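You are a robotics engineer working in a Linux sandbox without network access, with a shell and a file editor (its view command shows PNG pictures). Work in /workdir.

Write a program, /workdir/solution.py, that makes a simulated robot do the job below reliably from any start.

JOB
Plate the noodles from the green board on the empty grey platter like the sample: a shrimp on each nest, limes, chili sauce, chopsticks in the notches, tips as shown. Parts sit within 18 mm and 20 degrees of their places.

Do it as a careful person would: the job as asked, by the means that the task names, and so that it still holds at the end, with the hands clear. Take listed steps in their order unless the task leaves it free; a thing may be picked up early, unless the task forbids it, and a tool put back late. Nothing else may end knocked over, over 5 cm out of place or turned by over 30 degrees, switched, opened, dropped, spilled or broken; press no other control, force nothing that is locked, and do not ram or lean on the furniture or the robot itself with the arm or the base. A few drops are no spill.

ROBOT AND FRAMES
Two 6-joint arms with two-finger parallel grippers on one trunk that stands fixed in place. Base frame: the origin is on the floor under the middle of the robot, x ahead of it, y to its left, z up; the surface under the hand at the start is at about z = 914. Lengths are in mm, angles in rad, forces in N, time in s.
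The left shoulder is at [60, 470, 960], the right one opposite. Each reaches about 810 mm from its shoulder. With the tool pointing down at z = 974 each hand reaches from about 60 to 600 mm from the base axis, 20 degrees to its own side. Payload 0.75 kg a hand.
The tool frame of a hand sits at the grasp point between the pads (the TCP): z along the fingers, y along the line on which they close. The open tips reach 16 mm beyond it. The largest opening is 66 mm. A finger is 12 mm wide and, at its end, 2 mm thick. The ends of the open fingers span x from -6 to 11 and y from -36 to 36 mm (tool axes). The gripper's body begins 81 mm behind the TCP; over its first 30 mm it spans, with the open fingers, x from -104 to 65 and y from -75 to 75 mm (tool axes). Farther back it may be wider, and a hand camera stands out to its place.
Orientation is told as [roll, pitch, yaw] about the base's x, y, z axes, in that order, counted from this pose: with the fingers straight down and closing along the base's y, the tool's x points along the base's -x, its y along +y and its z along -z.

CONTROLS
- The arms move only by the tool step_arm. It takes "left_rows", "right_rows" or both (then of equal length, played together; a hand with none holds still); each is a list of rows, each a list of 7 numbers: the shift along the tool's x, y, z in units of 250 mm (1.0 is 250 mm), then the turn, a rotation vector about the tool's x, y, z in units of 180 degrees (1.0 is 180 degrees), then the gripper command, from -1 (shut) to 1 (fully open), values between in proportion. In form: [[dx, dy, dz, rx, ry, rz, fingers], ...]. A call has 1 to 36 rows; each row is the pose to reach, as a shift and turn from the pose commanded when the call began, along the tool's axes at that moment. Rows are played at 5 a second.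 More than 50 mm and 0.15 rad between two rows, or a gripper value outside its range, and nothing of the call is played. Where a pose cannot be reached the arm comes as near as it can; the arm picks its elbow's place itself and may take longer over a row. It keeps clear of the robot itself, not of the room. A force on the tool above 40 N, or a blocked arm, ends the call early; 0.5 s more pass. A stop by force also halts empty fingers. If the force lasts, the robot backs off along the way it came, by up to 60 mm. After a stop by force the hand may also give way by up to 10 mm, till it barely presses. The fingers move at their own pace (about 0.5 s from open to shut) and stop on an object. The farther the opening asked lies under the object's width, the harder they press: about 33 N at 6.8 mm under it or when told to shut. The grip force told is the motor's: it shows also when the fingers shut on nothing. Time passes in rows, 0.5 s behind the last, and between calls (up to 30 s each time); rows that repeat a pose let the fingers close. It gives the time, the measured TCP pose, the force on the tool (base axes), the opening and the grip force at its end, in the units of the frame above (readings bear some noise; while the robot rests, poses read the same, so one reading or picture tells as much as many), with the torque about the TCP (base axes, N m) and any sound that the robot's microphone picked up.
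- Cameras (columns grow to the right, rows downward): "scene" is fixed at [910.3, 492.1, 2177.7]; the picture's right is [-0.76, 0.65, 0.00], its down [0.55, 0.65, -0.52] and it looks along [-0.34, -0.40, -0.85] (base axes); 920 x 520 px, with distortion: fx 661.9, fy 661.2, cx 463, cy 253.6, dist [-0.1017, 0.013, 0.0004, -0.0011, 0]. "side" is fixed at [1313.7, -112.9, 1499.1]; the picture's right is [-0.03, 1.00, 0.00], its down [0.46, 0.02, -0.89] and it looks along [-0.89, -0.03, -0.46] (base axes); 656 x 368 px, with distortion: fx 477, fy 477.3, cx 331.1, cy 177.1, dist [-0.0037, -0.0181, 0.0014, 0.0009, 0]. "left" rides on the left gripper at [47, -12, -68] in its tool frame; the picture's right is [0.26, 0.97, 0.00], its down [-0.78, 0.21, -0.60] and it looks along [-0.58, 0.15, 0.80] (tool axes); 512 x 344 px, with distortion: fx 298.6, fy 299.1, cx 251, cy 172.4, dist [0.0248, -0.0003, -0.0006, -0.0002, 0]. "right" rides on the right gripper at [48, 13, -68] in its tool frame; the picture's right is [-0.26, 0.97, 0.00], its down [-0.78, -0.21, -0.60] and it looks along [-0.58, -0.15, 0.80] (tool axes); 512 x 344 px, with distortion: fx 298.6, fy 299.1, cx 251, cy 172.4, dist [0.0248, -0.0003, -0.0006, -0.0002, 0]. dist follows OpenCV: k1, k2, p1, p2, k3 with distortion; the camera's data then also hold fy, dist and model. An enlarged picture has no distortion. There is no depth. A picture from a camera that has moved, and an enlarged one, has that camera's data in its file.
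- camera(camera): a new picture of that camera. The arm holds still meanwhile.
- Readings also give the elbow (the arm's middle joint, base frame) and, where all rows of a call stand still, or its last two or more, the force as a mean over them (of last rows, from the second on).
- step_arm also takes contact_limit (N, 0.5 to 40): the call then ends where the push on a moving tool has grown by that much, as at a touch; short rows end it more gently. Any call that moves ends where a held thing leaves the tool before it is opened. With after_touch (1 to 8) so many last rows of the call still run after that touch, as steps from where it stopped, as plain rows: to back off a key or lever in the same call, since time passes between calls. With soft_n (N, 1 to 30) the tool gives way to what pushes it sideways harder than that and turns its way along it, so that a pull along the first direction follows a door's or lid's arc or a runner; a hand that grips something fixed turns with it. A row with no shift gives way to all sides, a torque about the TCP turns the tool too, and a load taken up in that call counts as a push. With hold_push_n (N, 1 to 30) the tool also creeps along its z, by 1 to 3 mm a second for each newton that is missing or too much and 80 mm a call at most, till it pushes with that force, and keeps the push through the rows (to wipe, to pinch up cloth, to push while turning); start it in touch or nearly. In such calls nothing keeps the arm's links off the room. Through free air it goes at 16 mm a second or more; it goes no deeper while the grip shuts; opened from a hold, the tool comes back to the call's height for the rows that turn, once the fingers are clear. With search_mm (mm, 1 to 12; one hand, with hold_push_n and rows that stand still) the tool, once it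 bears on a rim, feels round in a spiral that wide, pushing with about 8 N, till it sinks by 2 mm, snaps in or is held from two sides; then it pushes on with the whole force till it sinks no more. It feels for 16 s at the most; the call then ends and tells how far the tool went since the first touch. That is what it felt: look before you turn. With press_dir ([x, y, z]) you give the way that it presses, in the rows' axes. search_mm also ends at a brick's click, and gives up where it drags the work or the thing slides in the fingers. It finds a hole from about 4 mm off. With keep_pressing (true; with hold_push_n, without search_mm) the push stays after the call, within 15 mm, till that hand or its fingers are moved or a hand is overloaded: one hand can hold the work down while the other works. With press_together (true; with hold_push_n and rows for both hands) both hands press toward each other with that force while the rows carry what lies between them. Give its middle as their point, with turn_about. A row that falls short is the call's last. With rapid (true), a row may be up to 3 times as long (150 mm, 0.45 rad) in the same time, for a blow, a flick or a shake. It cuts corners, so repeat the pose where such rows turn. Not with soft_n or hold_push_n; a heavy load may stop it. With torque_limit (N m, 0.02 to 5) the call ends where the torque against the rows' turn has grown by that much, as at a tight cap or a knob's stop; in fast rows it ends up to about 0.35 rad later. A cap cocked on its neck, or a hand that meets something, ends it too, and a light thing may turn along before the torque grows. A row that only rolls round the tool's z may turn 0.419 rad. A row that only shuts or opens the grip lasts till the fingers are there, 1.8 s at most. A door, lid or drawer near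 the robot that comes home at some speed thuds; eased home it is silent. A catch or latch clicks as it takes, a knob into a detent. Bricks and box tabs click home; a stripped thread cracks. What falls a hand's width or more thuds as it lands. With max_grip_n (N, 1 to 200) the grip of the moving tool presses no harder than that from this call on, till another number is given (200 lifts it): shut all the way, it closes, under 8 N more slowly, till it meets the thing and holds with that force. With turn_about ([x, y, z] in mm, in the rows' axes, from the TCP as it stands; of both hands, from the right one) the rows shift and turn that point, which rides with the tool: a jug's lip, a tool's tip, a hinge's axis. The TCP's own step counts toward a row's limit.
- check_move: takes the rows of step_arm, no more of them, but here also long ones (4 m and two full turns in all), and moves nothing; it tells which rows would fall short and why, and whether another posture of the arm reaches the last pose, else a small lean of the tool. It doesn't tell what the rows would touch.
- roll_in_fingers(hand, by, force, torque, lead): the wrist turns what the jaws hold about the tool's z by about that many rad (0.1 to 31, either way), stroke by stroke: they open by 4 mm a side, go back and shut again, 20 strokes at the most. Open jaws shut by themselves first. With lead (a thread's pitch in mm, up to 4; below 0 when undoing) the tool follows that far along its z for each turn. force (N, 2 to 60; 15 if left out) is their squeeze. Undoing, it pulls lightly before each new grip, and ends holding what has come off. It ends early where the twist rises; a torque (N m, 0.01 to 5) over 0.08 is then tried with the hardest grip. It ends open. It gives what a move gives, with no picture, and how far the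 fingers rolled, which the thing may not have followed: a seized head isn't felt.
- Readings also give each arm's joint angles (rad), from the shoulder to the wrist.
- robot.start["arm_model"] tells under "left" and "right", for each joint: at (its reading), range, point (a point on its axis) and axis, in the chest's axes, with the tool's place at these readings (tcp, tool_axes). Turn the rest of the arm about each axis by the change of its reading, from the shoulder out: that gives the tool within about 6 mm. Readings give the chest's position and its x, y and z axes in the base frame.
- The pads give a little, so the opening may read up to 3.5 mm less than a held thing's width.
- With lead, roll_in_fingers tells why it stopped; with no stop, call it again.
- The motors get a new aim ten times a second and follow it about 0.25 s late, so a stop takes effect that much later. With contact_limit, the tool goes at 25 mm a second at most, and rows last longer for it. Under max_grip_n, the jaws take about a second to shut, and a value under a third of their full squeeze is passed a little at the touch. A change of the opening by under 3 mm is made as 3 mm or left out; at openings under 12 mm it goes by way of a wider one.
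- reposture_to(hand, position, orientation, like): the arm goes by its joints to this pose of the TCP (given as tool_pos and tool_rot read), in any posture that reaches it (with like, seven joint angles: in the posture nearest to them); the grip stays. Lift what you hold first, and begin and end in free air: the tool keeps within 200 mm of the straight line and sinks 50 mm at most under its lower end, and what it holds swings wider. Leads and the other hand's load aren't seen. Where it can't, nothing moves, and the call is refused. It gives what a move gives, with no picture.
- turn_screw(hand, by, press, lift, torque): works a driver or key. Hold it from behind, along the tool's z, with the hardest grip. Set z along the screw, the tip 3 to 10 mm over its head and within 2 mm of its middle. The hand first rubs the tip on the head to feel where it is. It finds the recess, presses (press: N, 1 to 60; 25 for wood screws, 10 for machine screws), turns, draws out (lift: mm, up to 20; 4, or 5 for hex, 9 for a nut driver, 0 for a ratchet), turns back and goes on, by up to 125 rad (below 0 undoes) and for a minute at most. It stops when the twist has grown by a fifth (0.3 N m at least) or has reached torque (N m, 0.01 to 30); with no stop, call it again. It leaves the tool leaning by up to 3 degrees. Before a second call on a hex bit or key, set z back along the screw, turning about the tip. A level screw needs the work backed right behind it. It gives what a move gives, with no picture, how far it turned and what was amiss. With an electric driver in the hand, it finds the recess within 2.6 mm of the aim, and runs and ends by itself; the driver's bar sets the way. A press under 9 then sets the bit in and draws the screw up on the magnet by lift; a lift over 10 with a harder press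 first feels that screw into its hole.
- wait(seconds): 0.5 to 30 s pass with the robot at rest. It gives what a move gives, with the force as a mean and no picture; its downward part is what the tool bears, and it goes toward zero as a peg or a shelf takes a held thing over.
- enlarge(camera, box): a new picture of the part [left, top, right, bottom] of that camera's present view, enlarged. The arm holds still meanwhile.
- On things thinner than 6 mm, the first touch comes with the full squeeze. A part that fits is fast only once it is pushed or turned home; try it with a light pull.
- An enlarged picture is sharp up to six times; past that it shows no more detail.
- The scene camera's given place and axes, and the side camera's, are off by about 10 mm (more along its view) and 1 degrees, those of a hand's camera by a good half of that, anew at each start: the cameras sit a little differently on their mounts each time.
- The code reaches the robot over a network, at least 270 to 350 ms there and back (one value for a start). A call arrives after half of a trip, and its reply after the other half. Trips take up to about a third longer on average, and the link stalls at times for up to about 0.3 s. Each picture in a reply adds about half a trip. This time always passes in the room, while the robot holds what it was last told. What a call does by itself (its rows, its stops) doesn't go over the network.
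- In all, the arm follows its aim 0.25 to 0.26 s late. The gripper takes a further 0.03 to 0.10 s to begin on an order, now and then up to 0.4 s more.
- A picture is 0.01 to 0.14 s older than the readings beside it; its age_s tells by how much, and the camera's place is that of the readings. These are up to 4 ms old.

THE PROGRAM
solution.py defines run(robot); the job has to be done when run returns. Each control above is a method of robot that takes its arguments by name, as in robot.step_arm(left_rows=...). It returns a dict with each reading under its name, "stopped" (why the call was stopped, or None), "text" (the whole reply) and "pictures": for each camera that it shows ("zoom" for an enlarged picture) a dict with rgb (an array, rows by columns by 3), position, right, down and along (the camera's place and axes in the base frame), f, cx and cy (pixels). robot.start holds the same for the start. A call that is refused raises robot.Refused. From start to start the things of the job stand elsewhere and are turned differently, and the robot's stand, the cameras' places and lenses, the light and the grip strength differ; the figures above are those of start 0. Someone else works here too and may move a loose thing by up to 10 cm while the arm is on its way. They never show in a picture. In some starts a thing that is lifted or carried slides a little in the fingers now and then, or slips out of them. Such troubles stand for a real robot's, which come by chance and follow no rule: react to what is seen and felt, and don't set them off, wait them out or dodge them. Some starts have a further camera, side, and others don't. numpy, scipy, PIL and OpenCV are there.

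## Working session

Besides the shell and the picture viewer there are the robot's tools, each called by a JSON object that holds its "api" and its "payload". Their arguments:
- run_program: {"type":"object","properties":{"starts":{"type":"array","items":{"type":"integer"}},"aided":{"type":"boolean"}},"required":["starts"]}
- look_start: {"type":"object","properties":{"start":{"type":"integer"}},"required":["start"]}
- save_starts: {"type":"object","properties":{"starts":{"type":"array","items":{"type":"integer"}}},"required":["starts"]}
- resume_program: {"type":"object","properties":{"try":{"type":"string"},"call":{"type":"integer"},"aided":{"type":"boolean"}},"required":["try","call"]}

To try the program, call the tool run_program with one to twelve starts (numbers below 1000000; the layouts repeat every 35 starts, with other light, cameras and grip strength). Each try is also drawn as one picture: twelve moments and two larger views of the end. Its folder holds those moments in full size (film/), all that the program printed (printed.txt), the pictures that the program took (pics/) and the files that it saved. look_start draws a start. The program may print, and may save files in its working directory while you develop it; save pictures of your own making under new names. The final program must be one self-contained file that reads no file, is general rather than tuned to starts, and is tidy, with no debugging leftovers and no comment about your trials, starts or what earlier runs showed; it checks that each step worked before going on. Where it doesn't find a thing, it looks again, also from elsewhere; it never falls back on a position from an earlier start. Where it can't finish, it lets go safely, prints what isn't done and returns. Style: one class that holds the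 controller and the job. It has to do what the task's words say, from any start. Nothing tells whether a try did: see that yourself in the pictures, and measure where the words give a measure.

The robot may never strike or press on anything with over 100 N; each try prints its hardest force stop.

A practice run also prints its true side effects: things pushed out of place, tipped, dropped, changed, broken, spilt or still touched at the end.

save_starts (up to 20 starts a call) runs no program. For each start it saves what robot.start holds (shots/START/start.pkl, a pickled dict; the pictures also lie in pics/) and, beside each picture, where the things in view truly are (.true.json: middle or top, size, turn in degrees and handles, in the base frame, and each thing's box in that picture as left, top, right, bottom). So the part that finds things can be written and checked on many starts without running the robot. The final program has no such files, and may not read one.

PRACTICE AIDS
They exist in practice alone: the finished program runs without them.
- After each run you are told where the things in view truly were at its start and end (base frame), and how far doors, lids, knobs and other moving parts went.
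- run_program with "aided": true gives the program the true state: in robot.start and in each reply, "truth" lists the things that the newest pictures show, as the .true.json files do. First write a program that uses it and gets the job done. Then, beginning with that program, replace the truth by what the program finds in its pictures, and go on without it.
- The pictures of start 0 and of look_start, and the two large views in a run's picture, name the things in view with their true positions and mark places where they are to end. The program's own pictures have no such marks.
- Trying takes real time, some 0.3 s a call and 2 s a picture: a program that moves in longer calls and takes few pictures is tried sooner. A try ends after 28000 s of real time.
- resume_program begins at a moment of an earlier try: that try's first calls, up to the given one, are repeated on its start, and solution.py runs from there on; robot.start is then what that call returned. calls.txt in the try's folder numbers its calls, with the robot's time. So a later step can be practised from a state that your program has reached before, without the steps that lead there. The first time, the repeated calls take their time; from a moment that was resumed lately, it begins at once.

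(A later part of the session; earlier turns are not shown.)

```bash
cd /workdir; cat src/a_base.py src/a_grip.py
```

```text
"""Plate noodle nests, shrimps, limes, chili sauce and chopsticks like the sample.

The outlines of the platter, the board and the fingers calibrate the cameras and the arms. Then the
program repeats one round until every place is filled: survey the counter, plan a grip for the next
part, check the part with the hand's camera, carry it over (by way of a free spot where one grip or
one arm does not do) and look at the result. Lengths are in mm and angles in rad.
"""
from itertools import islice, product
from types import SimpleNamespace as Record

import cv2
import numpy as np
from scipy.linalg import null_space
from scipy.spatial import ConvexHull
from scipy.spatial.transform import Rotation

# ------------------------------------------------------------------------------------------ geometry
# Poses are 4 x 4 matrices. These helpers also take stacks of them.

X, Y, Z = np.eye(3)
DOWN = np.diag([-1.0, 1.0, -1.0])


def turn(vector):
    vector = np.asarray(vector, float)
    return Rotation.from_rotvec(vector.reshape(-1, 3)).as_matrix().reshape(*vector.shape, 3)


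def about(axis, angle):
    return turn(np.multiply.outer(angle, axis))


def pose(rotation=np.eye(3), position=np.zeros(3)):
    result = np.zeros(np.broadcast_shapes(np.shape(rotation)[:-2], np.shape(position)[:-1]) + (4, 4))
    result[..., :3, :3], result[..., :3, 3], result[..., 3, 3] = rotation, position, 1
    return result


def inverse(frame):
    back = frame[..., :3, :3].swapaxes(-1, -2)
    return pose(back, -(back @ frame[..., :3, 3:])[..., 0])


def transform(frame, points):
    return points @ frame[..., :3, :3].swapaxes(-1, -2) + frame[..., None, :3, 3]


def twist(step):
    """The pose that six numbers give: a shift and a rotation vector."""
    return pose(turn(step[..., 3:]), step[..., :3])


def difference(start, end):
    """The twist that leads from one pose to another, in the axes of the first."""
    change = inverse(start) @ end
    vectors = Rotation.from_matrix(change[..., :3, :3].reshape(-1, 3, 3)).as_rotvec()
    return np.concatenate([change[..., :3, 3], vectors.reshape(*change.shape[:-2], 3)], -1)


def shifted(frame, shift):
    return pose(frame[..., :3, :3], frame[..., :3, 3] + shift)


def heading(frame):
    return np.arctan2(frame[..., 1, 0] - frame[..., 0, 1], frame[..., 0, 0] + frame[..., 1, 1])


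def lean(frame):
    return np.arccos(np.clip(frame[..., 2, 2], -1, 1))


def wrapped(angle):
    return (angle + np.pi) % (2 * np.pi) - np.pi


def grid(*axes):
    return np.stack(np.meshgrid(*axes, indexing='ij'), -1).reshape(-1, len(axes)).astype(float)


def unit(vectors):
    return vectors / np.linalg.norm(vectors, axis=-1, keepdims=True)


def lookup(image, pixels, mode=cv2.INTER_LINEAR):
    """The image's values at an array of (column, row) pairs."""
    flat = np.atleast_2d(pixels.reshape(-1, *pixels.shape[-2:])).astype(np.float32)
    values = cv2.remap(image, flat, None, mode, borderMode=cv2.BORDER_REPLICATE)
    return values.reshape(pixels.shape[:-1] + image.shape[2:])


# ------------------------------------------------------------------------------------------ the arms

SIDE = {'left': -1, 'right': 1}
UPPER_ARM, FOREARM, HAND = np.array([60.0, 0.0, 300.0]), 300.0, 199.7
JOINT_RANGE = np.array([[-2.0, -1.7, 0.46, -2.0, 0.2, -2.9], [2.0, 1.15, 3.0, 2.0, 2.1, 2.9]])  # for grips
JOINT_STOPS = np.array([[-3.0, -1.78, 0.3, -3.0, 0.1, -3.02], [3.0, 1.2, 3.08, 3.0, 2.17, 3.02]])  # for the way there
STRETCH = 601.0  # farthest that the wrist is taken from the shoulder
JOINT_SCATTER = np.radians([0.08, 0.13, 0.22, 0.09, 0.2, 0.14])  # of the places at which the joints come to rest
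MIDDLE = pose(position=np.array([400, 0, 950]))  # errors of the commanded pose are twists about this point
AIM_SPREAD, AIM_DRIFT = (np.diag(np.repeat(deviations, 3) ** 2) for deviations in ((7, 0.02), (0.4, 1e-4)))


def shoulder(hand):
    return np.array([60.0, -470.0 * SIDE[hand], 960.0])


def tool_of(hand, joints):
    """Forward kinematics. All joints turn about +z or +y here, on both arms."""
    frame = pose(position=shoulder(hand))
    links = (0 * Z, 0 * Z, UPPER_ARM, FOREARM * Z, 0 * Z, 0 * Z)
    for k, (axis, link) in enumerate(zip((Z, Y, Y, Z, Y, Z), links)):
        frame = frame @ pose(about(axis, joints[..., k]), link)
    return frame @ pose(position=HAND * Z)


def wrist_of(hand, tool):
    return tool[..., :3, 3] - HAND * tool[..., :3, 2] - shoulder(hand)


def joints_of(hand, tool):
    """Inverse kinematics, elbow up."""
    wrist, upper = wrist_of(hand, tool), np.linalg.norm(UPPER_ARM)
    span = np.clip(np.linalg.norm(wrist, axis=-1), 20, upper + FOREARM - 0.01)
    bearing = np.arctan2(wrist[..., 1], wrist[..., 0])
    rise = np.arctan2(wrist[..., 2], np.hypot(wrist[..., 0], wrist[..., 1]))
    rise = rise + np.arccos((upper ** 2 + span ** 2 - FOREARM ** 2) / (2 * upper * span))
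    bend = np.arccos((span ** 2 - upper ** 2 - FOREARM ** 2) / (2 * upper * FOREARM))
    lift, pitch = np.arctan2(UPPER_ARM[2], UPPER_ARM[0]) - rise, np.pi / 2 - rise + bend
    rest = about(Y, -pitch) @ about(Z, -bearing) @ tool[..., :3, :3]
    return np.stack([bearing, lift, pitch - lift, np.arctan2(rest[..., 1, 2], rest[..., 0, 2]), lean(rest),
                     np.arctan2(rest[..., 2, 1], -rest[..., 2, 0])], -1)


def slack(hand, joints):
    """How far each joint sags under the arm's weight, and how far friction holds it off that place."""
    out = np.hypot(*wrist_of(hand, tool_of(hand, joints))[:2]) / 1000 - 0.5
    return (np.radians([0, 1.25 + 2.52 * out, 0.48, 0, 0.06, 0]),
            np.radians([0.14, max(0.83 + 1.81 * out, 0.2), 0.35, 0.11, 0.15, 0.15]))


def in_rows(hand, start, end):
    """The way between two sets of joint angles, in steps that are short enough for a row."""
    for count in range(1, 200):
        joints = np.linspace(start, end, count + 1)
        steps = difference(tool_of(hand, joints[:-1]), tool_of(hand, joints[1:]))
        if (np.linalg.norm(steps.reshape(-1, 2, 3), axis=2) < (47, 0.14)).all():
            break
    return joints[1:]


# ------------------------------------------------------------------------------------------ shapes


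def solid(pieces, spacing, part=lambda points, normals: np.zeros(len(points), int)):
    """A shape made of convex pieces, with evenly spread points on its surface, each in a part of it."""
    hulls, rng, samples = [ConvexHull(piece) for piece in pieces], np.random.default_rng(0), []
    for hull in hulls:
        corners = hull.points[hull.simplices]
        areas = np.linalg.norm(np.cross(corners[:, 1] - corners[:, 0], corners[:, 2] - corners[:, 0]), axis=1)
        faces = rng.choice(len(areas), int(20 * hull.area / spacing ** 2) + 1, p=areas / areas.sum())
        points = np.einsum('nk,nkd->nd', rng.dirichlet(np.ones(3), len(faces)), corners[faces])
        depth = np.min([(points @ other.equations[:, :3].T + other.equations[:, 3]).max(1) for other in hulls], 0)
        samples.append(np.c_[points, hull.equations[faces, :3]][depth > -0.1])
    samples = np.vstack(samples)
    cells = np.c_[np.round(samples[:, :3] / spacing), np.round(samples[:, 3:] * 0.75)]
    _, cell, counts = np.unique(cells, axis=0, return_inverse=True, return_counts=True)
    means = np.stack([np.bincount(cell.ravel(), column) for column in samples.T], 1) / counts[:, None]
    points, normals = means[counts > 2, :3], unit(means[counts > 2, 3:])
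    corners = np.vstack([hull.points[hull.vertices] for hull in hulls])
    corners = corners[np.unique(np.round(corners / spacing * 1.5), axis=0, return_index=True)[1]]
    return Record(pieces=pieces, planes=[hull.equations for hull in hulls], points=points, normals=normals,
                  areas=counts[counts > 2] * spacing ** 2 / 20, parts=part(points, normals),
                  skin=np.vstack([points, corners]))


def lathe(radii, heights):
    angles = np.linspace(0, 2 * np.pi, 28, endpoint=False)
    return np.vstack([np.c_[r * np.cos(angles), r * np.sin(angles), 0 * angles + z] for r, z in zip(radii, heights)])


def ball(x, y, z, radius):
    return lathe(radius * np.sin(np.linspace(0.2, 2.94, 8)), radius * np.cos(np.linspace(0.2, 2.94, 8)))[::2] + (x, y, z)


def lime_shape():
    """A 60 degree wedge that lies on a cut face, with its edge along x and its skin toward +y."""
    along, across = grid(np.linspace(0, np.pi, 17), np.linspace(0, np.pi / 3, 6)).T
    points = np.c_[27 * np.cos(along), 24.4 * np.sin(along) * np.cos(across), 24.4 * np.sin(along) * np.sin(across)]
    return solid([points - (0, 12.3, 10.4)], 3.5, lambda points, normals: (normals[:, 1] > 0.05).astype(int))


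def shrimp_shape():
    """A curl that is open toward -y, with its head at +x."""
    joints = [ball(*row) for row in ((15.5, 2.3, 1, 8), (9.6, 8.8, 1, 8.8), (1.3, 12, 1, 8.7), (-8.7, 9.8, 0.8, 7.7),
                                     (-14.2, 3.3, 0.5, 7.2), (-16, -4, 0.5, 5.5), (-14.2, -12.4, 0.5, 3.8))]
    tail = np.vstack([ball(-12.7, -14, 0.7, 4.7), ball(-11.4, -19.6, 0.7, 3.3), ball(-6.4, -12.2, 1, 2.4)])
    return solid([np.vstack(pair) for pair in zip(joints, joints[1:])] + [tail], 3.5,
                 lambda points, normals: (points[:, 1] < -11).astype(int))


def stick_shape():
    """A square chopstick along y, with its bare tip at +y. It lies as level as an even bar."""
    lengths = np.linspace(-110, 110, 23)
    halves = np.interp(lengths, (-110, 60, 110), (3.7, 2.85, 2.15))
    shape = solid([np.vstack([grid((-h, h), (y,), (-h, h)) for y, h in zip(lengths, halves)])], 4,
                  lambda points, normals: (points[:, 1] > 60).astype(int))
    shape.skin = grid((-3.7, 3.7), np.linspace(-110, 110, 56), (-4, 4))
    return shape


def board_shape():
    rounding = ball(0, 0, 0, 3.5)
    return solid([np.vstack([rounding + corner for corner in grid((-167, 167), (-121.7, 121.7), (3.5, 6.5))])], 40)


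COUNTER = 914.0
FINGER = np.vstack([grid((-2.1, 7.8), (0, 1.8), (16,)), grid((-25, 24), (6.3,), (-48,)), grid((-13, 20.6), (29.8,), (-48,))])
FINGERS = {side: solid([FINGER * (1, side, 1)], 5) for side in (1, -1)}
TRAYS = {'platter': solid([grid((-160.2, 160.2), (-85, 85), (16.8, 17))], 40), 'board': board_shape()}
TRAY_SIZE = {'platter': (320, 170), 'board': (340, 250)}
PLATTER_FLOOR, PLATTER_RIM, NOTCH_FLOOR, NOTCHES = 6.0, 18.0, 13.0, (108.0, 134.0)
BOARD_TOP, REST_TOP = 10.0, 24.0
STICK_SEATS = COUNTER + 4 + np.array([NOTCH_FLOOR, REST_TOP])

# Each kind of part: its number, its shape about its middle, half its height, whether it is round, and for
# each part of its surface how well each colour speaks for it.
KINDS = {
    'nest': Record(count=3, half=15, round=True, looks=[{'nest': 1, 'shrimp': 0.35, 'flesh': 0.3}],
                   shape=solid([lathe((24.3, 27.9, 28.7, 28.3, 26, 23.9), (-15, -11, -4, 4, 11, 15))], 5)),
    'shrimp': Record(count=3, half=7, round=False, shape=shrimp_shape(),
                     looks=[{'shrimp': 1, 'red': 0.5, 'nest': 0.15}, {'red': 2, 'shrimp': 0.2}]),
    'lime': Record(count=2, half=10.4, round=False, shape=lime_shape(),
                   looks=[{'flesh': 1, 'skin': 0.5}, {'skin': 1, 'flesh': 0.55}]),
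    'dish': Record(count=1, half=11, round=True, looks=[{'blue': 1, 'red': 0.3}, {'red': 1, 'blue': 0.8}],
                   shape=solid([lathe((20.6, 24.8, 25.6, 26.5), (-11, -8, -1, 11))], 5,
                               lambda points, normals: (normals[:, 2] > 0.9).astype(int))),
    'stick': Record(count=2, half=4, round=False, shape=stick_shape(),
                    looks=[{'red': 1, 'shrimp': 0.2}, {'shrimp': 0.9, 'nest': 0.7, 'counter': 0.4}]),
}
LIME_EDGE = pose(position=np.array([0, -12.3, -10.4]))
LIME_FLIP = LIME_EDGE @ pose(about(about(X, np.pi / 6) @ Y, np.pi)) @ inverse(LIME_EDGE)  # onto its other cut face
LIME_FACE = LIME_EDGE @ pose(about(X, np.pi / 3))  # the upper cut face, with points on and beside its white lines
LIME_LINES = transform(pose(about(Z, np.radians([22, 53, 90, 127, 158]))), grid(range(6, 18), (-1.3, 0, 1.3), (0,)))
LIME_POSTURES = about(Z, np.arange(8) * np.pi / 4)[:, None] @ about(X, np.array([0, -2.0]))  # on a face or on its skin
for _name, _kind in KINDS.items():
    _spin = 0.001 if _kind.round else 1
    _kind.play = np.array([5, 5, 0, 0.05, 0, 0.04] if _name == 'stick' else [5, 5, 0, 0.25, 0.25, 0.3 * _spin])
    _kind.doubt = np.array([2, 3, 2, 0.025, 0.005, 0.025] if _name == 'stick' else [2, 2, 2, 0.09, 0.09, 0.09 * _spin])

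# ------------------------------------------------------------------------------------------ pictures

# A pixel's features are log(R/G), log(G/B) and log(G), all relative to the counter's, and the log of its
# texture. Each colour is a sum of Gaussians: weight, means, deviations, correlation of the first two.
COLOURS = (
    ('counter', 2.28, (0.00, 0.00, 0.00, -4.46), (0.013, 0.026, 0.10, 0.32), 0.56),
    ('counter', 0.69, (-0.01, -0.05, -0.01, -3.91), (0.035, 0.076, 0.21, 0.72), 0.91),
    ('counter', 0.80, (0.07, 0.05, -0.35, -4.10), (0.060, 0.080, 0.35, 0.50), 0.60),
    ('board', 1.97, (-0.40, -0.16, -0.54, -3.86), (0.031, 0.031, 0.16, 0.47), 0.00),
    ('board', 0.30, (-0.38, -0.14, -0.90, -3.50), (0.070, 0.060, 0.30, 0.70), 0.00),
    ('platter', 1.43, (-0.19, -0.38, -0.20, -4.31), (0.011, 0.021, 0.14, 0.35), 0.31),
    ('platter', 0.57, (-0.18, -0.36, -0.49, -3.33), (0.020, 0.044, 0.27, 0.70), 0.71),
    ('robot', 0.99, (-0.08, -0.21, -1.52, -3.36), (0.047, 0.082, 0.27, 0.62), 0.75),
    ('nest', 0.72, (0.02, 0.31, -0.07, -2.59), (0.038, 0.136, 0.19, 0.52), 0.70),
    ('nest', 0.27, (0.00, 0.33, -0.35, -1.75), (0.100, 0.200, 0.31, 0.47), 0.50),
    ('shrimp', 0.53, (0.07, 0.12, 0.05, -2.14), (0.053, 0.073, 0.17, 0.52), 0.70),
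    ('shrimp', 0.46, (0.18, 0.20, -0.46, -1.45), (0.120, 0.137, 0.32, 0.42), 0.71),
    ('skin', 0.50, (-0.57, 0.72, -0.36, -2.38), (0.071, 0.190, 0.23, 0.66), -0.37),
    ('flesh', 0.50, (-0.27, 0.29, -0.03, -2.69), (0.064, 0.179, 0.22, 0.94), -0.07),
    ('blue', 0.22, (-0.31, -0.48, -0.50, -1.17), (0.096, 0.090, 0.27, 0.47), 0.39),
    ('blue', 0.28, (-0.57, -0.48, -0.73, -2.49), (0.156, 0.062, 0.21, 0.80), 0.49),
    ('red', 0.71, (0.50, -0.11, -0.68, -1.46), (0.185, 0.166, 0.29, 0.76), 0.41),
    ('red', 0.29, (0.81, -0.15, -1.41, -0.88), (0.163, 0.089, 0.36, 0.59), 0.34),
    ('red', 0.12, (0.18, -0.32, -0.15, -3.20), (0.130, 0.045, 0.35, 1.00), 0.40),
)
SURFACES = {'counter': (0, 0, 0), 'board': (-0.40, -0.16, -0.52), 'platter': (-0.19, -0.38, -0.22)}
NEUTRAL = 0.4  # evidence that speaks neither for a part nor against it


def rays_of(view, pixels):
    return np.concatenate([(pixels - view.centre) / view.f, np.ones_like(pixels[..., :1])], -1)


def project(view, points):
    """Pixels of points that are given in the camera's frame."""
    return points[..., :2] / np.maximum(points[..., 2:], 1e-3) * view.f + view.centre


def white_balance(features, earlier):
    """The counter's colour: the offset that best explains these pixels as counter, board or platter.

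    A camera keeps its cast, so after a few pictures it is sought only close to the earlier ones.
< truncated lines 292-381 >
... np.pad((step[:, 1:-1] >= step[:, :-2]) & (step[:, 1:-1] > step[:, 2:]), ((0, 0), (1, 1)))
    peak &= lookup(view.hidden.view(np.uint8), lines[:, at], cv2.INTER_NEAREST) == 0
    clear = peak * np.minimum(step / 0.15, 1) * np.clip(1.5 * ending, 0.1, 1)
    best = ((clear + 0.2 * peak * step) * np.exp(-(offsets[at] / reach) ** 2)).argmax(1).clip(1, len(at) - 2)
    before, top, after = (step[np.arange(len(best)), best + k] for k in (-1, 0, 1))
    fine = np.clip(0.5 * (before - after) / np.minimum(before - 2 * top + after, -1e-6), -1, 1)
    return offsets[at][best] + fine, clear[np.arange(len(best)), best]


def fit_outlines(sights, mean, spread, reaches):
    """Update a Gaussian estimate so that shapes lie on their outlines in pictures. Gives its new mean and covariance.

    A sight has a view, a shape, its evidence picture, a mask of what hides it, a spacing, and place: the shape's
    pose in the camera's frame for a state. It gets share: how much of its outline was found (nan if none is in view).
    """
    state, prior = mean.copy(), np.linalg.inv(spread)
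    slopes = [difference(sight.place(mean), sight.place(mean + 1e-5 * np.eye(len(mean)))) / 1e-5 for sight in sights]
    for reach in reaches:
        information, pull = prior.copy(), prior @ (mean - state)
        for sight, slope in zip(sights, slopes):
            view, placed, sight.share = sight.view, sight.place(state), np.nan
            points, normals = outline(view, sight.shape, placed, sight.hidden, sight.spacing)
            if len(points) < 8:
                continue
            seen = transform(placed, points)
            scale = view.f / seen[:, 2]
            pixel_reach = int(np.clip(reach * np.median(scale), 3, 90))
            offsets, clear = find_edges(view, sight.evidence, project(view, seen), normals, pixel_reach,
                                        int(np.clip(2 * np.median(scale), 2, 6)))
            push = np.c_[normals, -(normals * seen[:, :2]).sum(1) / seen[:, 2]] @ placed[:3, :3] * scale[:, None]
            jacobian = np.c_[push, np.cross(points, push)] @ slope.T
            noise = max(pixel_reach / 3, 0.9)
            weights = clear / (1 + (offsets / noise) ** 2)
            sight.share = np.mean(weights > 0.25)
            sight.debug = points, normals, offsets / scale, clear
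            weights = weights / noise ** 2 / max(3, len(points) / 25)
            information += jacobian.T @ (weights[:, None] * jacobian)
            pull += jacobian.T @ (weights * offsets)
        state += np.linalg.solve(information, pull)
    return state, np.linalg.inv(information)


def evidence_for(view, kind, hidden):
    """One picture for each part of the kind's surface."""
    layers = np.dstack([sum(gain * view.chance[name] for name, gain in look.items()) for look in KINDS[kind].looks])
    layers[hidden] = NEUTRAL
    return layers


def agreement(view, kind, evidence, placed):
    """For poses in the camera's frame: the area (square pixels) that speaks for the part, and its whole area."""
    shape = KINDS[kind].shape
    seen = transform(placed.astype(np.float32), shape.points.astype(np.float32))
    facing = -np.einsum('...d,...d', seen, shape.normals @ placed[..., :3, :3].swapaxes(-1, -2))
    areas = np.maximum(facing, 0) * shape.areas * view.f ** 2 / np.maximum(seen[..., 2], 50) ** 3
    found = lookup(evidence, project(view, seen))[..., np.arange(len(shape.parts)), shape.parts]
    return (areas * (found - NEUTRAL)).sum(-1), areas.sum(-1)


def climb(judge, starts, spread, rounds, rng):
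    """Random search from each start; gives the results, best first. judge gives corrected poses and their values."""
    best, top = judge(starts)
    for k in range(rounds):
        steps = rng.normal(size=(len(best), 40, 6)) * rng.uniform(0, 1.4, (len(best), 40, 6)) * spread * 0.78 ** k
        tried, values = judge(pose(best[:, None, :3, :3] @ turn(steps[..., 3:]), best[:, None, :3, 3] + steps[..., :3]))
        rows, winners = np.arange(len(best)), values.argmax(1)
        better = values[rows, winners] > top
        best[better], top[better] = tried[rows, winners][better], values[rows, winners][better]
    return best[np.argsort(-top)]


# ------------------------------------------------------------------------------------------ the counter from above

MAP_ORIGIN, MAP_SIZE = np.array([200.0, -480.0]), (600, 1180)  # one pixel is one mm
COUNTER_DEPTH = 425.0  # from the front edge to the stove
STOVE_TOP = 120.0  # height allowed for the stove and what stands on it
SAMPLE_PROFILE = (14, 16, 44, 46), (0, 65, 65, 105)  # the sample may stand this far right of the platter, this high


def relief(name):
    """Heights of a tray over the counter, in a picture about its middle with two pixels to the mm."""
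    u, v = np.meshgrid(np.arange(-360, 361) / 2, np.arange(-270, 271) / 2)
    length, width = TRAY_SIZE[name]
    if name == 'board':
        rests = (np.abs(np.abs(u + 40) - 65) < 6) & (np.abs(v + 73) < 37)
        heights = np.where(rests, REST_TOP, BOARD_TOP)
    else:
        notch = np.clip(PLATTER_RIM + 2 * (np.abs(u[..., None] - NOTCHES).min(-1) - 7.5), NOTCH_FLOOR, PLATTER_RIM)
        heights = np.where((np.abs(u) < length / 2 - 6) & (np.abs(v) < width / 2 - 6), PLATTER_FLOOR, notch)
    return np.where((np.abs(u) <= length / 2) & (np.abs(v) <= width / 2), heights, 0).astype(np.float32)


RELIEFS = {name: relief(name) for name in TRAYS}


def height_at(heights, points):
    return lookup(heights, points[..., :2] - MAP_ORIGIN, cv2.INTER_NEAREST)


def lowered(shape, poses, heights):
    """The poses moved up or down until the shape just touches the ground."""
    points = transform(poses, shape.skin)
    return shifted(poses, (height_at(heights, points) - points[..., 2]).max(-1)[..., None] * Z)


def wobble(shape, poses, heights):
    """How far a shape that touches the ground would sink by tipping over a little."""
    points = transform(poses, shape.skin)
    gaps, arms = points[..., 2] - height_at(heights, points), 0.15 * (points - poses[..., None, :3, 3])
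    sinks = [(gaps - arms @ way).min(-1) for way in about(Z, np.arange(8) * np.pi / 4) @ X]
    return np.maximum(np.max(sinks, 0), 0)


def seated(kind, poses):
    """Whether a part is a chopstick at the height of the notches or of the rests."""
    return (kind == 'stick') & (np.abs(poses[..., 2, 3, None] - STICK_SEATS).min(-1) < 1)


def levelled(shape, frame, heights):
    """The pose in which a shape lies level on the ground, at this place and heading."""
    return lowered(shape, pose(about(Z, heading(frame)), frame[:3, 3]), heights)


def with_things(heights, things, margin=0):
    """The height map with these things standing on it, each wider by a margin."""
    pieces = [transform(thing.pose, piece) for thing in things for piece in KINDS[thing.kind].shape.pieces]
    tops = np.zeros_like(heights)
    for points in sorted(pieces, key=lambda points: points[:, 2].max()):
        hull, top = cv2.convexHull(np.round(points[:, :2] - MAP_ORIGIN).astype(np.int32)), float(points[:, 2].max())
        cv2.polylines(cv2.fillConvexPoly(tops, hull, top), [hull], True, top, max(2 * margin, 1))
    return np.maximum(heights, tops)


def grown(heights, margin):
    """The height map with all that stands out made wider by a margin."""
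    square = cv2.dilate(heights, np.ones((margin // 2 * 2 + 1,) * 2, np.uint8))
    return cv2.dilate(square, cv2.getStructuringElement(cv2.MORPH_CROSS, (3, 3)), iterations=margin - margin // 2)


def from_above(view, image, height, step):
    """A picture laid on the map at a height (one number, or a map with that step)."""
    spots = grid(np.arange(0, MAP_SIZE[1], step), np.arange(0, MAP_SIZE[0], step))[:, ::-1] + MAP_ORIGIN
    spots = spots.reshape(-1, len(range(0, MAP_SIZE[0], step)), 2)
    points = np.dstack([spots, np.broadcast_to(height, spots.shape[:2])])
    return lookup(image, project(view, transform(inverse(view.pose), points))), spots


# ------------------------------------------------------------------------------------------ grips and places

OPEN, TIP = 66.0, np.array([2.85, 0.0, 16.0])
FLOOR_GAP = 1.2  # the fingers as modelled touch a surface from this far


def finger_points():
    """Points on the finger on the +y side, with y counted from the face of its tip."""
    sections = []
    for back in (0, 3, 6, 10, 14, 19, 25, 32, 40, 50, 64, 78):
        low, high, inner, outer = (np.interp(back, (0, 64), ends) for ends in ((-2.1, -25), (7.8, 25), (0, 6.3), (1.8, 30)))
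        sections.append(grid(np.linspace(low, high, 3), (inner, outer), (16 - back,)))
    return np.vstack(sections)


FINGER_POINTS = finger_points()
BODY_POINTS = np.vstack([grid((-25, 0, 25), np.linspace(-75, 75, 9), (-76, -100)), grid((45, 65), (-27, -9, 9, 27), (-76, -105)),
                         grid(np.linspace(-120, -40, 5), (-22, 0, 22), (-97, -140))])


def fingers_at(tools, openings, points=FINGER_POINTS):
    """The points of both fingers for stacks of tool poses and openings."""
    aside = tools[..., None, :3, 1] * np.asarray(openings)[..., None, None] / 2
    return np.concatenate([transform(tools, points * (1, side, 1)) + side * aside for side in (1, -1)], -2)


def grip_table(kind, *groups, spares=(12,)):
    """The ways to hold a part, as tool poses in its frame, from groups of sites, tilts and variants.

    A site is the point between the pads, the bearing of the closing line from y, the width there and a cost. The
    tool tilts about the closing line. A variant is how far the tips reach past the site, how high they stay over
    the part's underside at least, how far the closing line sways from level, and a cost. Angles are in degrees.
    The variants of one grip make a family. A spare is how much wider than the part the fingers open.
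    """
    families = [(*site, flip, tilt, variants) for sites, tilts, variants in groups
                for site, flip, tilt in product(sites, (0, 180), tilts)]
    rows = np.array([(*family[:-1], *variant, spare, k) for k, family in enumerate(families)
                     for variant, spare in product(family[-1], spares)])
    bearing, width, site_cost, flip, tilt, depth, least, sway, variant_cost, spare, family = rows[:, 3:].T
    axes = about(Z, np.radians(bearing)) @ about(X, np.radians(sway)) @ about(Y, np.radians(tilt))
    tools = pose(axes @ DOWN @ about(Z, np.radians(flip)), rows[:, :3]) @ pose(position=np.outer(depth, Z) - TIP)
    shape, openings = KINDS[kind].shape, np.minimum(width + spare, OPEN)
    height = fingers_at(tools, openings)[..., 2].min(1) - shape.skin[:, 2].min()
    tools = shifted(tools, np.outer(np.maximum(least - height, 0), Z))
    points = fingers_at(tools, openings, FINGER_POINTS[:42])
    gaps = np.min([(points @ planes[:, :3].T + planes[:, 3]).max(-1) for planes in shape.planes], (0, 2))
    table = dict(tools=tools, widths=width, openings=openings, families=family, heights=np.maximum(height, least),
                 costs=site_cost + variant_cost + (max(spares) - spare) / 2)
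    return Record(**{name: column[gaps > 1.5] for name, column in table.items()})


def leeway(kind, yaws=(0,), rolls=(0,), drops=(0,)):
    """How far from its resting pose a part may be let go: turned about the vertical, rolled, and raised.

    A rolled shrimp slides back as it falls level and, if it lands on its head, swings round. That is allowed for.
    """
    yaw, roll, drop = grid(yaws, rolls, drops).T
    slide, swing = (kind == 'shrimp') * np.array([roll / 10, np.maximum(roll, 0) / 4.5])
    turns = pose(about(Z, np.radians(yaw - swing)) @ about(-X if kind == 'lime' else Y, np.radians(roll)), np.outer(slide, X))
    skin = KINDS[kind].shape.skin
    rise = skin[:, 2].min() - transform(turns, skin)[..., 2].min(-1)
    costs = (0 if KINDS[kind].round else yaw / 7) ** 2 + (roll / (25 if kind == 'stick' else 12)) ** 2 + drop / 5
    return Record(poses=shifted(turns, np.outer(rise + drop, Z)), costs=costs)


TILTS = np.arange(-48, 49, 8)
GRIPS = {
    'nest': grip_table('nest', ([(0, 0, -2, 0, 57, 0)], TILTS, [(7, 3, 0, 0), (3, 3, 0, 0.6)])),
    'dish': grip_table('dish', ([(0, 0, 1, 0, 51.5, 0)], TILTS, [(7, 3, 0, 0), (3, 3, 0, 0.6)])),
    # A slippery wedge holds only at its very bottom. On level ground the tips have to touch the ground: across
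    # it, with the finger at its skin a little lower, or from end to end. Where it overhangs they go under it.
    # One that has rolled onto its skin is taken by the ends of its edge.
    'lime': grip_table(
        'lime',
        *(([(np.interp(tilt, (-10, 0, 8, 16, 24), (8.5, 8, 4, 1, -0.5)), 1, -15, 0, 21.5, max(tilt - 16, 0) / 14)], [tilt],
           [(0, 1.3, -8, 0)]) for tilt in TILTS),
        ([(0, -1, -15, 90, 52, 0.2)], TILTS[TILTS <= 0], [(0, 1.3, 0, 0)]),
        ([(0, -1.5, -15, 90, 52, 1)], [8], [(0, 1.3, 0, 0)]),
        ([(0, -9, -15, 90, 52, 1)], TILTS[TILTS >= 32], [(0, 1.3, 0, 0)]),
        ([(x, 0, -20, 0, 23, 0.2 + abs(x) / 30) for x in (-11, -6, 0, 6, 11)] + [(0, -3, -20, 90, 52, 0.4)], TILTS,
         [(0, -4, 0, 0), (0, -2.5, 0, 0.6)]),
        ([(0, -11, -9.6, 90, 52, 1)], range(-104, -63, 8), [(7, -9, 0, 0)])),
    'shrimp': grip_table('shrimp', ([(1, 2.8, 1, 88, 44, 0), (1, -0.6, 1, 101, 44, 0.1), (3.5, 6, 1, 73, 41, 0.5),
                                     (-1.7, 3.2, 1, 117, 43, 0.3), (-1.6, 2, 1, 126, 43.5, 0.7)], TILTS,
                                    [(7, 2, 0, 0), (7, 3.5, 0, 1), (7, 1.3, -4, 1.5), (7, 1.3, 4, 1.5)])),
    'stick': grip_table('stick', ([(0, y, 0, 90, 7.4, cost) for y, cost in zip((-80, -55, -35, -10, 15, 45), (4, 1.5, 0.5, 0, 0.5, 3))],
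                                  TILTS, [(5, -9, 0, 0), (2, -9, 0, 0.2), (2, 1.3, 0, 0.5)]), spares=(12, 7.5)),
}
GRIP_FORCE = {'nest': 4.6, 'shrimp': 5, 'lime': 12, 'dish': 12, 'stick': 25}
AS_IT_LIES = {name: leeway(name, range(-180, 180, 12) if kind.round else (0,)) for name, kind in KINDS.items()}
FOR_A_WHILE = {**AS_IT_LIES, 'lime': leeway('lime', rolls=(0, 25, 40), drops=(0, 5.5))}
LEEWAY = {**AS_IT_LIES, 'shrimp': leeway('shrimp', np.linspace(-10, 10, 7), range(-33, 34, 11)),
          'lime': leeway('lime', (-7, 0, 7), (0, 25, 40), (0, 5.5)), 'stick': leeway('stick', rolls=range(-30, 31, 10))}
# A lime on its wrong face is rolled over its edge and let go with its skin raised. That takes a grip from the skin's side.
TURN_OVER = leeway('lime', rolls=(-20, -30, -40), drops=(2, 4))
TURN_OVER.poses = TURN_OVER.poses @ LIME_FLIP
TURNING_COSTS = np.where(lean(TURN_OVER.poses[2] @ GRIPS['lime'].tools) > np.pi - 0.9, 12, np.inf)

# The sample, in the platter's frame (x toward the notches), in the order of the task: kind, x, y and turn in degrees.
SAMPLE = (*(('nest', x, 35.5, 0) for x in (31, -42.5, -116)), *(('shrimp', x, 36.5, 20) for x in (31, -42.5, -116)),
          ('lime', -40.5, -42, 0), ('lime', -112.5, -42, 0), ('dish', 40, -41, 0), *(('stick', x, -3.5, 0) for x in NOTCHES))
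```

```bash
cd /workdir; cat src/c_plan.py
```

```text
    # -------------------------------------------------------------------------------------- planning

    def obstacles(self, things):
        """Height maps of the trays and these things: with a tight margin, with an easy one, and for travel."""
        return Record(**{name: with_things(self.wider_ground[margin], things, margin) + np.float32(FLOOR_GAP)
                         for name, margin in (('tight', 2), ('easy', 6), ('far', 14))})

    def strain(self, hand, tools, openings, widths, obstacles):
        """The cost of tool poses: infinite out of reach or in collision, else low where upright and roomy."""
        joints = self.joints_for(hand, tools)
        possible = ((joints > JOINT_RANGE[0]) & (joints < JOINT_RANGE[1])).all(-1) & (lean(tools) > np.pi - 1)
        costs, tools, joints = np.full(possible.shape, np.inf), tools[possible], joints[possible]
        if len(tools):
            openings, widths = (np.broadcast_to(values, possible.shape)[possible] for values in (openings, widths))
            fingers = np.concatenate([fingers_at(tools, openings), fingers_at(tools, widths, FINGER_POINTS[:6])], 1)
            tight, easy, body, far = ((points[..., 2] - height_at(heights, points)).min(-1) for points, heights in (
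                (fingers, obstacles.tight), (fingers, obstacles.easy),
                (transform(tools, BODY_POINTS), obstacles.easy), (transform(tools, BODY_POINTS), obstacles.far)))
            cost = ((np.pi - lean(tools)) / 0.6) ** 2 + 4 * np.maximum(0.8 - joints[:, 2], 0) + (joints[:, 5] / 5) ** 2
            costs[possible] = np.where((tight > 0) & (body > 5), cost + (easy < 0) + (far < 15), np.inf)
        return costs

    def holds(self, hand, kind, placed, turns, obstacles, which=slice(None)):
        """For a part at these poses, each grip's cost and tool pose, with the best of the turns."""
        grips = GRIPS[kind]
        tools = (placed[..., None, :, :] @ turns.poses)[..., None, :, :] @ grips.tools[which]
        costs = self.strain(hand, tools, grips.openings[which], grips.widths[which], obstacles) + turns.costs[:, None]
        return costs.min(-2), np.take_along_axis(tools, costs.argmin(-2)[..., None, :, None, None], -4)[..., 0, :, :, :]

    def pick_costs(self, hand, thing):
        grips = GRIPS[thing.kind]
        costs, tools = self.holds(hand, thing.kind, thing.pose, AS_IT_LIES[thing.kind], self.obstacles(self.others(thing)))
        for failed in self.failed_grips:
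            costs = costs + np.exp(-((difference(failed, tools) / np.repeat((25, 0.25), 3)) ** 2).sum(-1))
        if thing.kind == 'lime':  # tips that are meant to slide on the ground must neither miss it nor meet a step
            wide, narrow = (fingers_at(tools, gap, FINGER_POINTS[:6]) for gap in (grips.openings, grips.widths - 4))
            wide = wide[..., 2] - height_at(-grown(-self.ground, 2), wide)
            narrow = narrow[..., 2] - height_at(self.ground, narrow)
            uneven = (lean(thing.pose) > 0.1) | (wide.min(-1) > 3) | ((wide > 7) & (narrow < 2.5)).any(-1)
            costs = costs + 2 * SHOVE_COST * (uneven & (grips.heights > 0))
        return costs + self.grip_costs[thing.kind], tools

    def put_costs(self, hand, kind, goal, turns, things):
        return self.holds(hand, kind, goal, turns, self.obstacles(things))[0]

    def free_spots(self, kind, others):
        """Poses between the arms at which a part can be set down for a while, and their costs."""
        shape, spots = KINDS[kind].shape, grid(np.arange(300, 561, 15), np.arange(-210, 211, 15), (0,))
        distance = np.max([np.linalg.norm((spots - shoulder(hand))[:, :2], axis=1) for hand in SIDE], 0)
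        angles = np.radians([0] if KINDS[kind].round else range(0, 360, 20))
        poses, base = pose(about(Z, angles), spots[:, None]), shape.points[shape.normals[:, 2] < -0.5]
        feet = transform(poses, base[::len(base) // 30])
        level = height_at(self.wider_ground[6], feet).max(-1)
        margin, least = (14, 0.99) if kind == 'lime' else (6, 0.75)
        borne = (height_at(-grown(-self.ground, margin), feet) == level[..., None]).mean(-1)
        free = height_at(with_things(np.zeros_like(self.ground), others, 20), feet).max(-1) == 0
        poses[..., 2, 3] = level - shape.skin[:, 2].min()
        room = height_at(self.room, feet).min(-1)
        costs = 4 * (1 - borne) + 0.6 * (level == COUNTER) + np.maximum(60 - room, 0) / 20
        costs = np.where(free & (borne > least) & (room > (15 if kind == 'stick' else 35)), costs, np.inf)
        order, chosen = np.argsort(costs.min(1) + distance / 30), []
        for k in order[np.isfinite(costs.min(1)[order])]:
            if len(chosen) < 16 and all(np.linalg.norm(spots[k] - spots[other]) > 25 for other in chosen):
                chosen.append(k)
        usable = np.isfinite(costs[chosen])
        return poses[chosen][usable], costs[chosen][usable]

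    def by_spots(self, hand, kind, costs, spots, turns, obstacles):
        """For each spot, the least cost of a move between it and the pose that these grip costs are for."""
        costs = np.where((GRIPS[kind].heights > FLOOR_GAP) | (kind == 'lime'), costs, np.inf)
        order = np.argsort(costs)
        firsts = np.sort(np.unique(GRIPS[kind].families[order], return_index=True)[1])
        which = order[firsts][np.isfinite(costs[order[firsts]])][:30]
        if not len(which) or not len(spots):
            return np.full(len(spots), np.inf)
        return (self.holds(hand, kind, spots, turns, obstacles, which)[0] + costs[which]).min(-1)

    def spot_moves(self, thing, picks, puts, turn_over=False):
        """Each hand's best move of a thing to a free spot, from which it goes on with the grips that puts rates."""
        kind, others = thing.kind, self.others(thing)
        (spots, costs), obstacles = self.free_spots(kind, others), self.obstacles(others)
        costs = costs + np.min([self.by_spots(hand, kind, puts[hand] + self.grip_costs[kind], spots, FOR_A_WHILE[kind], obstacles)
                                for hand in SIDE], 0)
        planned, allowed = (TURN_OVER, TURN_OVER) if turn_over else (FOR_A_WHILE[kind], LEEWAY[kind])
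        totals = {hand: costs + self.by_spots(hand, kind, picks[hand], spots, planned, obstacles) for hand in SIDE}
        return [Record(cost=total.min() + RELAY_COST * (1 + self.relays), hand=hand, goal=spots[total.argmin()], turns=allowed)
                for hand, total in totals.items() if len(spots)]

    def route(self, thing, goal):
        """The best next move toward a goal: straight there, or to a free spot from which another grip gets there."""
        kind, others = thing.kind, self.others(thing)
        picks = {hand: self.pick_costs(hand, thing)[0] for hand in SIDE}
        puts = {hand: self.put_costs(hand, kind, goal, LEEWAY[kind], others) for hand in SIDE}
        moves = [Record(cost=np.inf if thing.overturned else (picks[hand] + puts[hand]).min(), hand=hand, goal=goal,
                        turns=LEEWAY[kind]) for hand in SIDE]
        if thing.overturned:
            moves += self.spot_moves(thing, picks, puts, turn_over=True)
            moves += self.spot_moves(thing, picks, dict.fromkeys(SIDE, TURNING_COSTS))
        elif min(move.cost for move in moves) > RELAY_COST * (1 + self.relays):
            moves += self.spot_moves(thing, picks, puts)
        move = min(moves, key=lambda move: move.cost)
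        move.thing, move.final, move.path = thing, move.goal is goal, None
        best_pick, best_put = (min(costs.min() for costs in table.values()) for table in (picks, puts))
        if kind in ('lime', 'shrimp') and np.isfinite(best_put) and (np.isinf(move.cost) or best_pick > SHOVE_COST):
            shove = self.plan_shove(thing)
            if shove and (np.isinf(move.cost) or shove.cost < best_pick):
                return shove
        return move

    def plan_shove(self, thing):
        """A push with the inside of a finger that takes a thing onto level, open ground, and never up a step. Or None."""
        middle, others = thing.pose[:3, 3], self.others(thing)
        skin, obstacles = KINDS[thing.kind].shape.skin @ thing.pose[:3, :3].T, self.obstacles(others)
        crowd, level, moves = with_things(self.ground, others, 5), height_at(self.ground, middle + skin).max(), []
        tilts, flips = np.radians(grid(TILTS[::2], (0, 180))).T
        for angle, length in product(np.radians(range(0, 360, 15)), (15, 25, 35, 45, 60)):
            way = about(Z, angle) @ Y
            end, swept = middle + length * way, middle + skin + np.linspace(8, length, 8)[:, None, None] * way
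            uneven = [np.ptp(height_at(crowd, end + scale * skin)) > 1 for scale in (1.15, 1.5, 1.9)]
            room = height_at(self.room, end[None])[0]
            if uneven[0] or room < 30 or height_at(crowd, swept).max() > level:
                continue
            back, front = (skin @ way).min(), (skin @ way).max()
            opening = min(front - back + 14, OPEN)
            steps = np.linspace((front + back) / 2, back + length + opening / 2, 10)
            axes = about(Z, angle) @ about(Y, tilts) @ DOWN @ about(Z, flips)
            tools = pose(axes[:, None], middle + np.outer(steps, way)) @ pose(position=-TIP)
            fingers = fingers_at(tools, opening)
            tools = shifted(tools, ((height_at(self.wider_ground[6], fingers) - fingers[..., 2]).max(-1) + 2.5)[..., None] * Z)
            height = height_at(self.ground, end[None])[0] + KINDS[thing.kind].half
            too_high = ((tools @ pose(position=TIP))[..., 2, 3] > np.linspace(middle[2], height, 10) + 3.5).any(-1)
            jams = height > middle[2] and lean(thing.pose) > 0.44
            tumbles = height < middle[2] - 8.5
            remote = min(np.linalg.norm((end - shoulder(hand))[:2]) for hand in SIDE)
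            cost = SHOVE_COST + abs(length - 25) / 40 + 0.6 * sum(uneven) + max(remote - 560, 0) / 25 + max(60 - room, 0) / 15
            for hand in SIDE:
                costs = self.strain(hand, tools, opening, opening, obstacles).max(-1) + 6 * (jams or tumbles) + 8 * too_high
                moves.append(Record(cost=cost + costs.min(), hand=hand, thing=thing, path=tools[costs.argmin()], opening=opening))
        return min((move for move in moves if np.isfinite(move.cost)), key=lambda move: move.cost, default=None)

    def choose_grip(self, move, near=None):
        """The best grip for a move, if possible close to a tool pose that was chosen before. None if it is a bad one."""
        thing = move.thing
        costs, tools = self.pick_costs(move.hand, thing)
        costs = costs + self.put_costs(move.hand, thing.kind, move.goal, move.turns, self.others(thing))
        if near is not None:
            costs = costs + np.minimum(2 * np.linalg.norm(difference(near, tools)[:, 3:], axis=1), 1)
        k, grips = costs.argmin(), GRIPS[thing.kind]
        return Record(tool=tools[k], width=grips.widths[k], opening=grips.openings[k]) if costs[k] < move.cost + 5 else None

    def places(self):
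        """The sample's places on the empty platter (the farthest a little nearer), each with the thing that fills it."""
        places = []
        for kind, x, y, degrees in SAMPLE:
            ideal = self.tray('platter') @ pose(about(Z, np.radians(degrees)), (x, y, 0))
            inward = min(((shoulder(hand) - ideal[:3, 3]) * (1, 1, 0) for hand in SIDE), key=np.linalg.norm)
            nearer = 0 if kind == 'stick' else np.clip((np.linalg.norm(inward) - 630) / 6, 0, 9)
            place = Record(kind=kind, ideal=ideal, pose=shifted(ideal, nearer * unit(inward)), ready=True)
            if kind == 'shrimp':
                nest = next(other.thing for other in places if np.linalg.norm((other.pose - place.pose)[:2, 3]) < 5)
                place.ready = nest is not None
                if nest:
                    place.pose[:2, 3] = np.clip(place.pose[:2, 3], nest.pose[:2, 3] - 2.5, nest.pose[:2, 3] + 2.5)
            place.pose = lowered(KINDS[kind].shape, place.pose, self.support(kind) if place.ready else self.ground + 30)
            place.thing = next((thing for thing in self.things if self.fills(thing, place)), None)
            places.append(place)
        return places

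    @staticmethod
    def fills(thing, place):
        if thing.kind != place.kind or thing.overturned or not place.ready:
            return False
        offset = inverse(place.pose) @ thing.pose
        if thing.kind == 'stick':
            ends = transform(offset, np.outer((-1, 1), 82 * Y))
            return np.abs(ends[:, 0]).max() < 4 and offset[1, 1] > 0 and abs(offset[1, 3]) < 11
        turned = 0 if KINDS[thing.kind].round else abs(heading(offset))
        return (np.linalg.norm(offset[:3, 3]) < 11 and np.linalg.norm((thing.pose - place.ideal)[:2, 3]) < 15
                and turned < np.radians(15) and lean(offset) < 0.3)

    def ease(self, place, things):
        costs = [self.put_costs(hand, place.kind, place.pose, LEEWAY[place.kind], things) for hand in SIDE]
        return np.min(costs + GRIPS[place.kind].costs)

    def next_move(self, places):
        """Follow the task's order, but put off a part that keeps failing or would be badly in the way of a later one."""
        done = [place.thing for place in places if place.thing]
        empty = [place for place in places if not place.thing]
        costs = [self.ease(place, done) for place in empty]
        kinds = sorted(KINDS, key=lambda name: self.tries[name] // (7 * KINDS[name].count))
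        queue = [place for _, place in sorted(zip(costs, empty), key=lambda pair: (kinds.index(pair[1].kind), -pair[0]))]
        for strict in (True, False):
            for place in queue:
                added = [place] + [other for other in empty if not other.ready and
                                   np.linalg.norm((other.pose - place.pose)[:2, 3]) < 5]
                if not place.ready or strict and any(
                        self.ease(other, done + added) > cost + 2.5 for other, cost in zip(empty, costs)
                        if 5 < np.linalg.norm((other.pose - place.pose)[:2, 3]) < 170):
                    continue
                loose = [thing for thing in self.things if thing.kind == place.kind and not any(thing is t for t in done)]
                moves = [self.route(thing, place.pose) for thing in loose if self.is_free(place, thing)]
                move = min(moves, key=lambda move: move.cost, default=None)
                if move and np.isfinite(move.cost):
                    return move
        return None

    def is_free(self, place, thing):
        """Whether nothing but this thing lies on a place."""
        points = transform(place.pose, KINDS[place.kind].shape.skin)
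        heights = with_things(np.zeros_like(self.ground), self.others(thing))
        return (height_at(heights, points) < points[:, 2] + 4).all()
```

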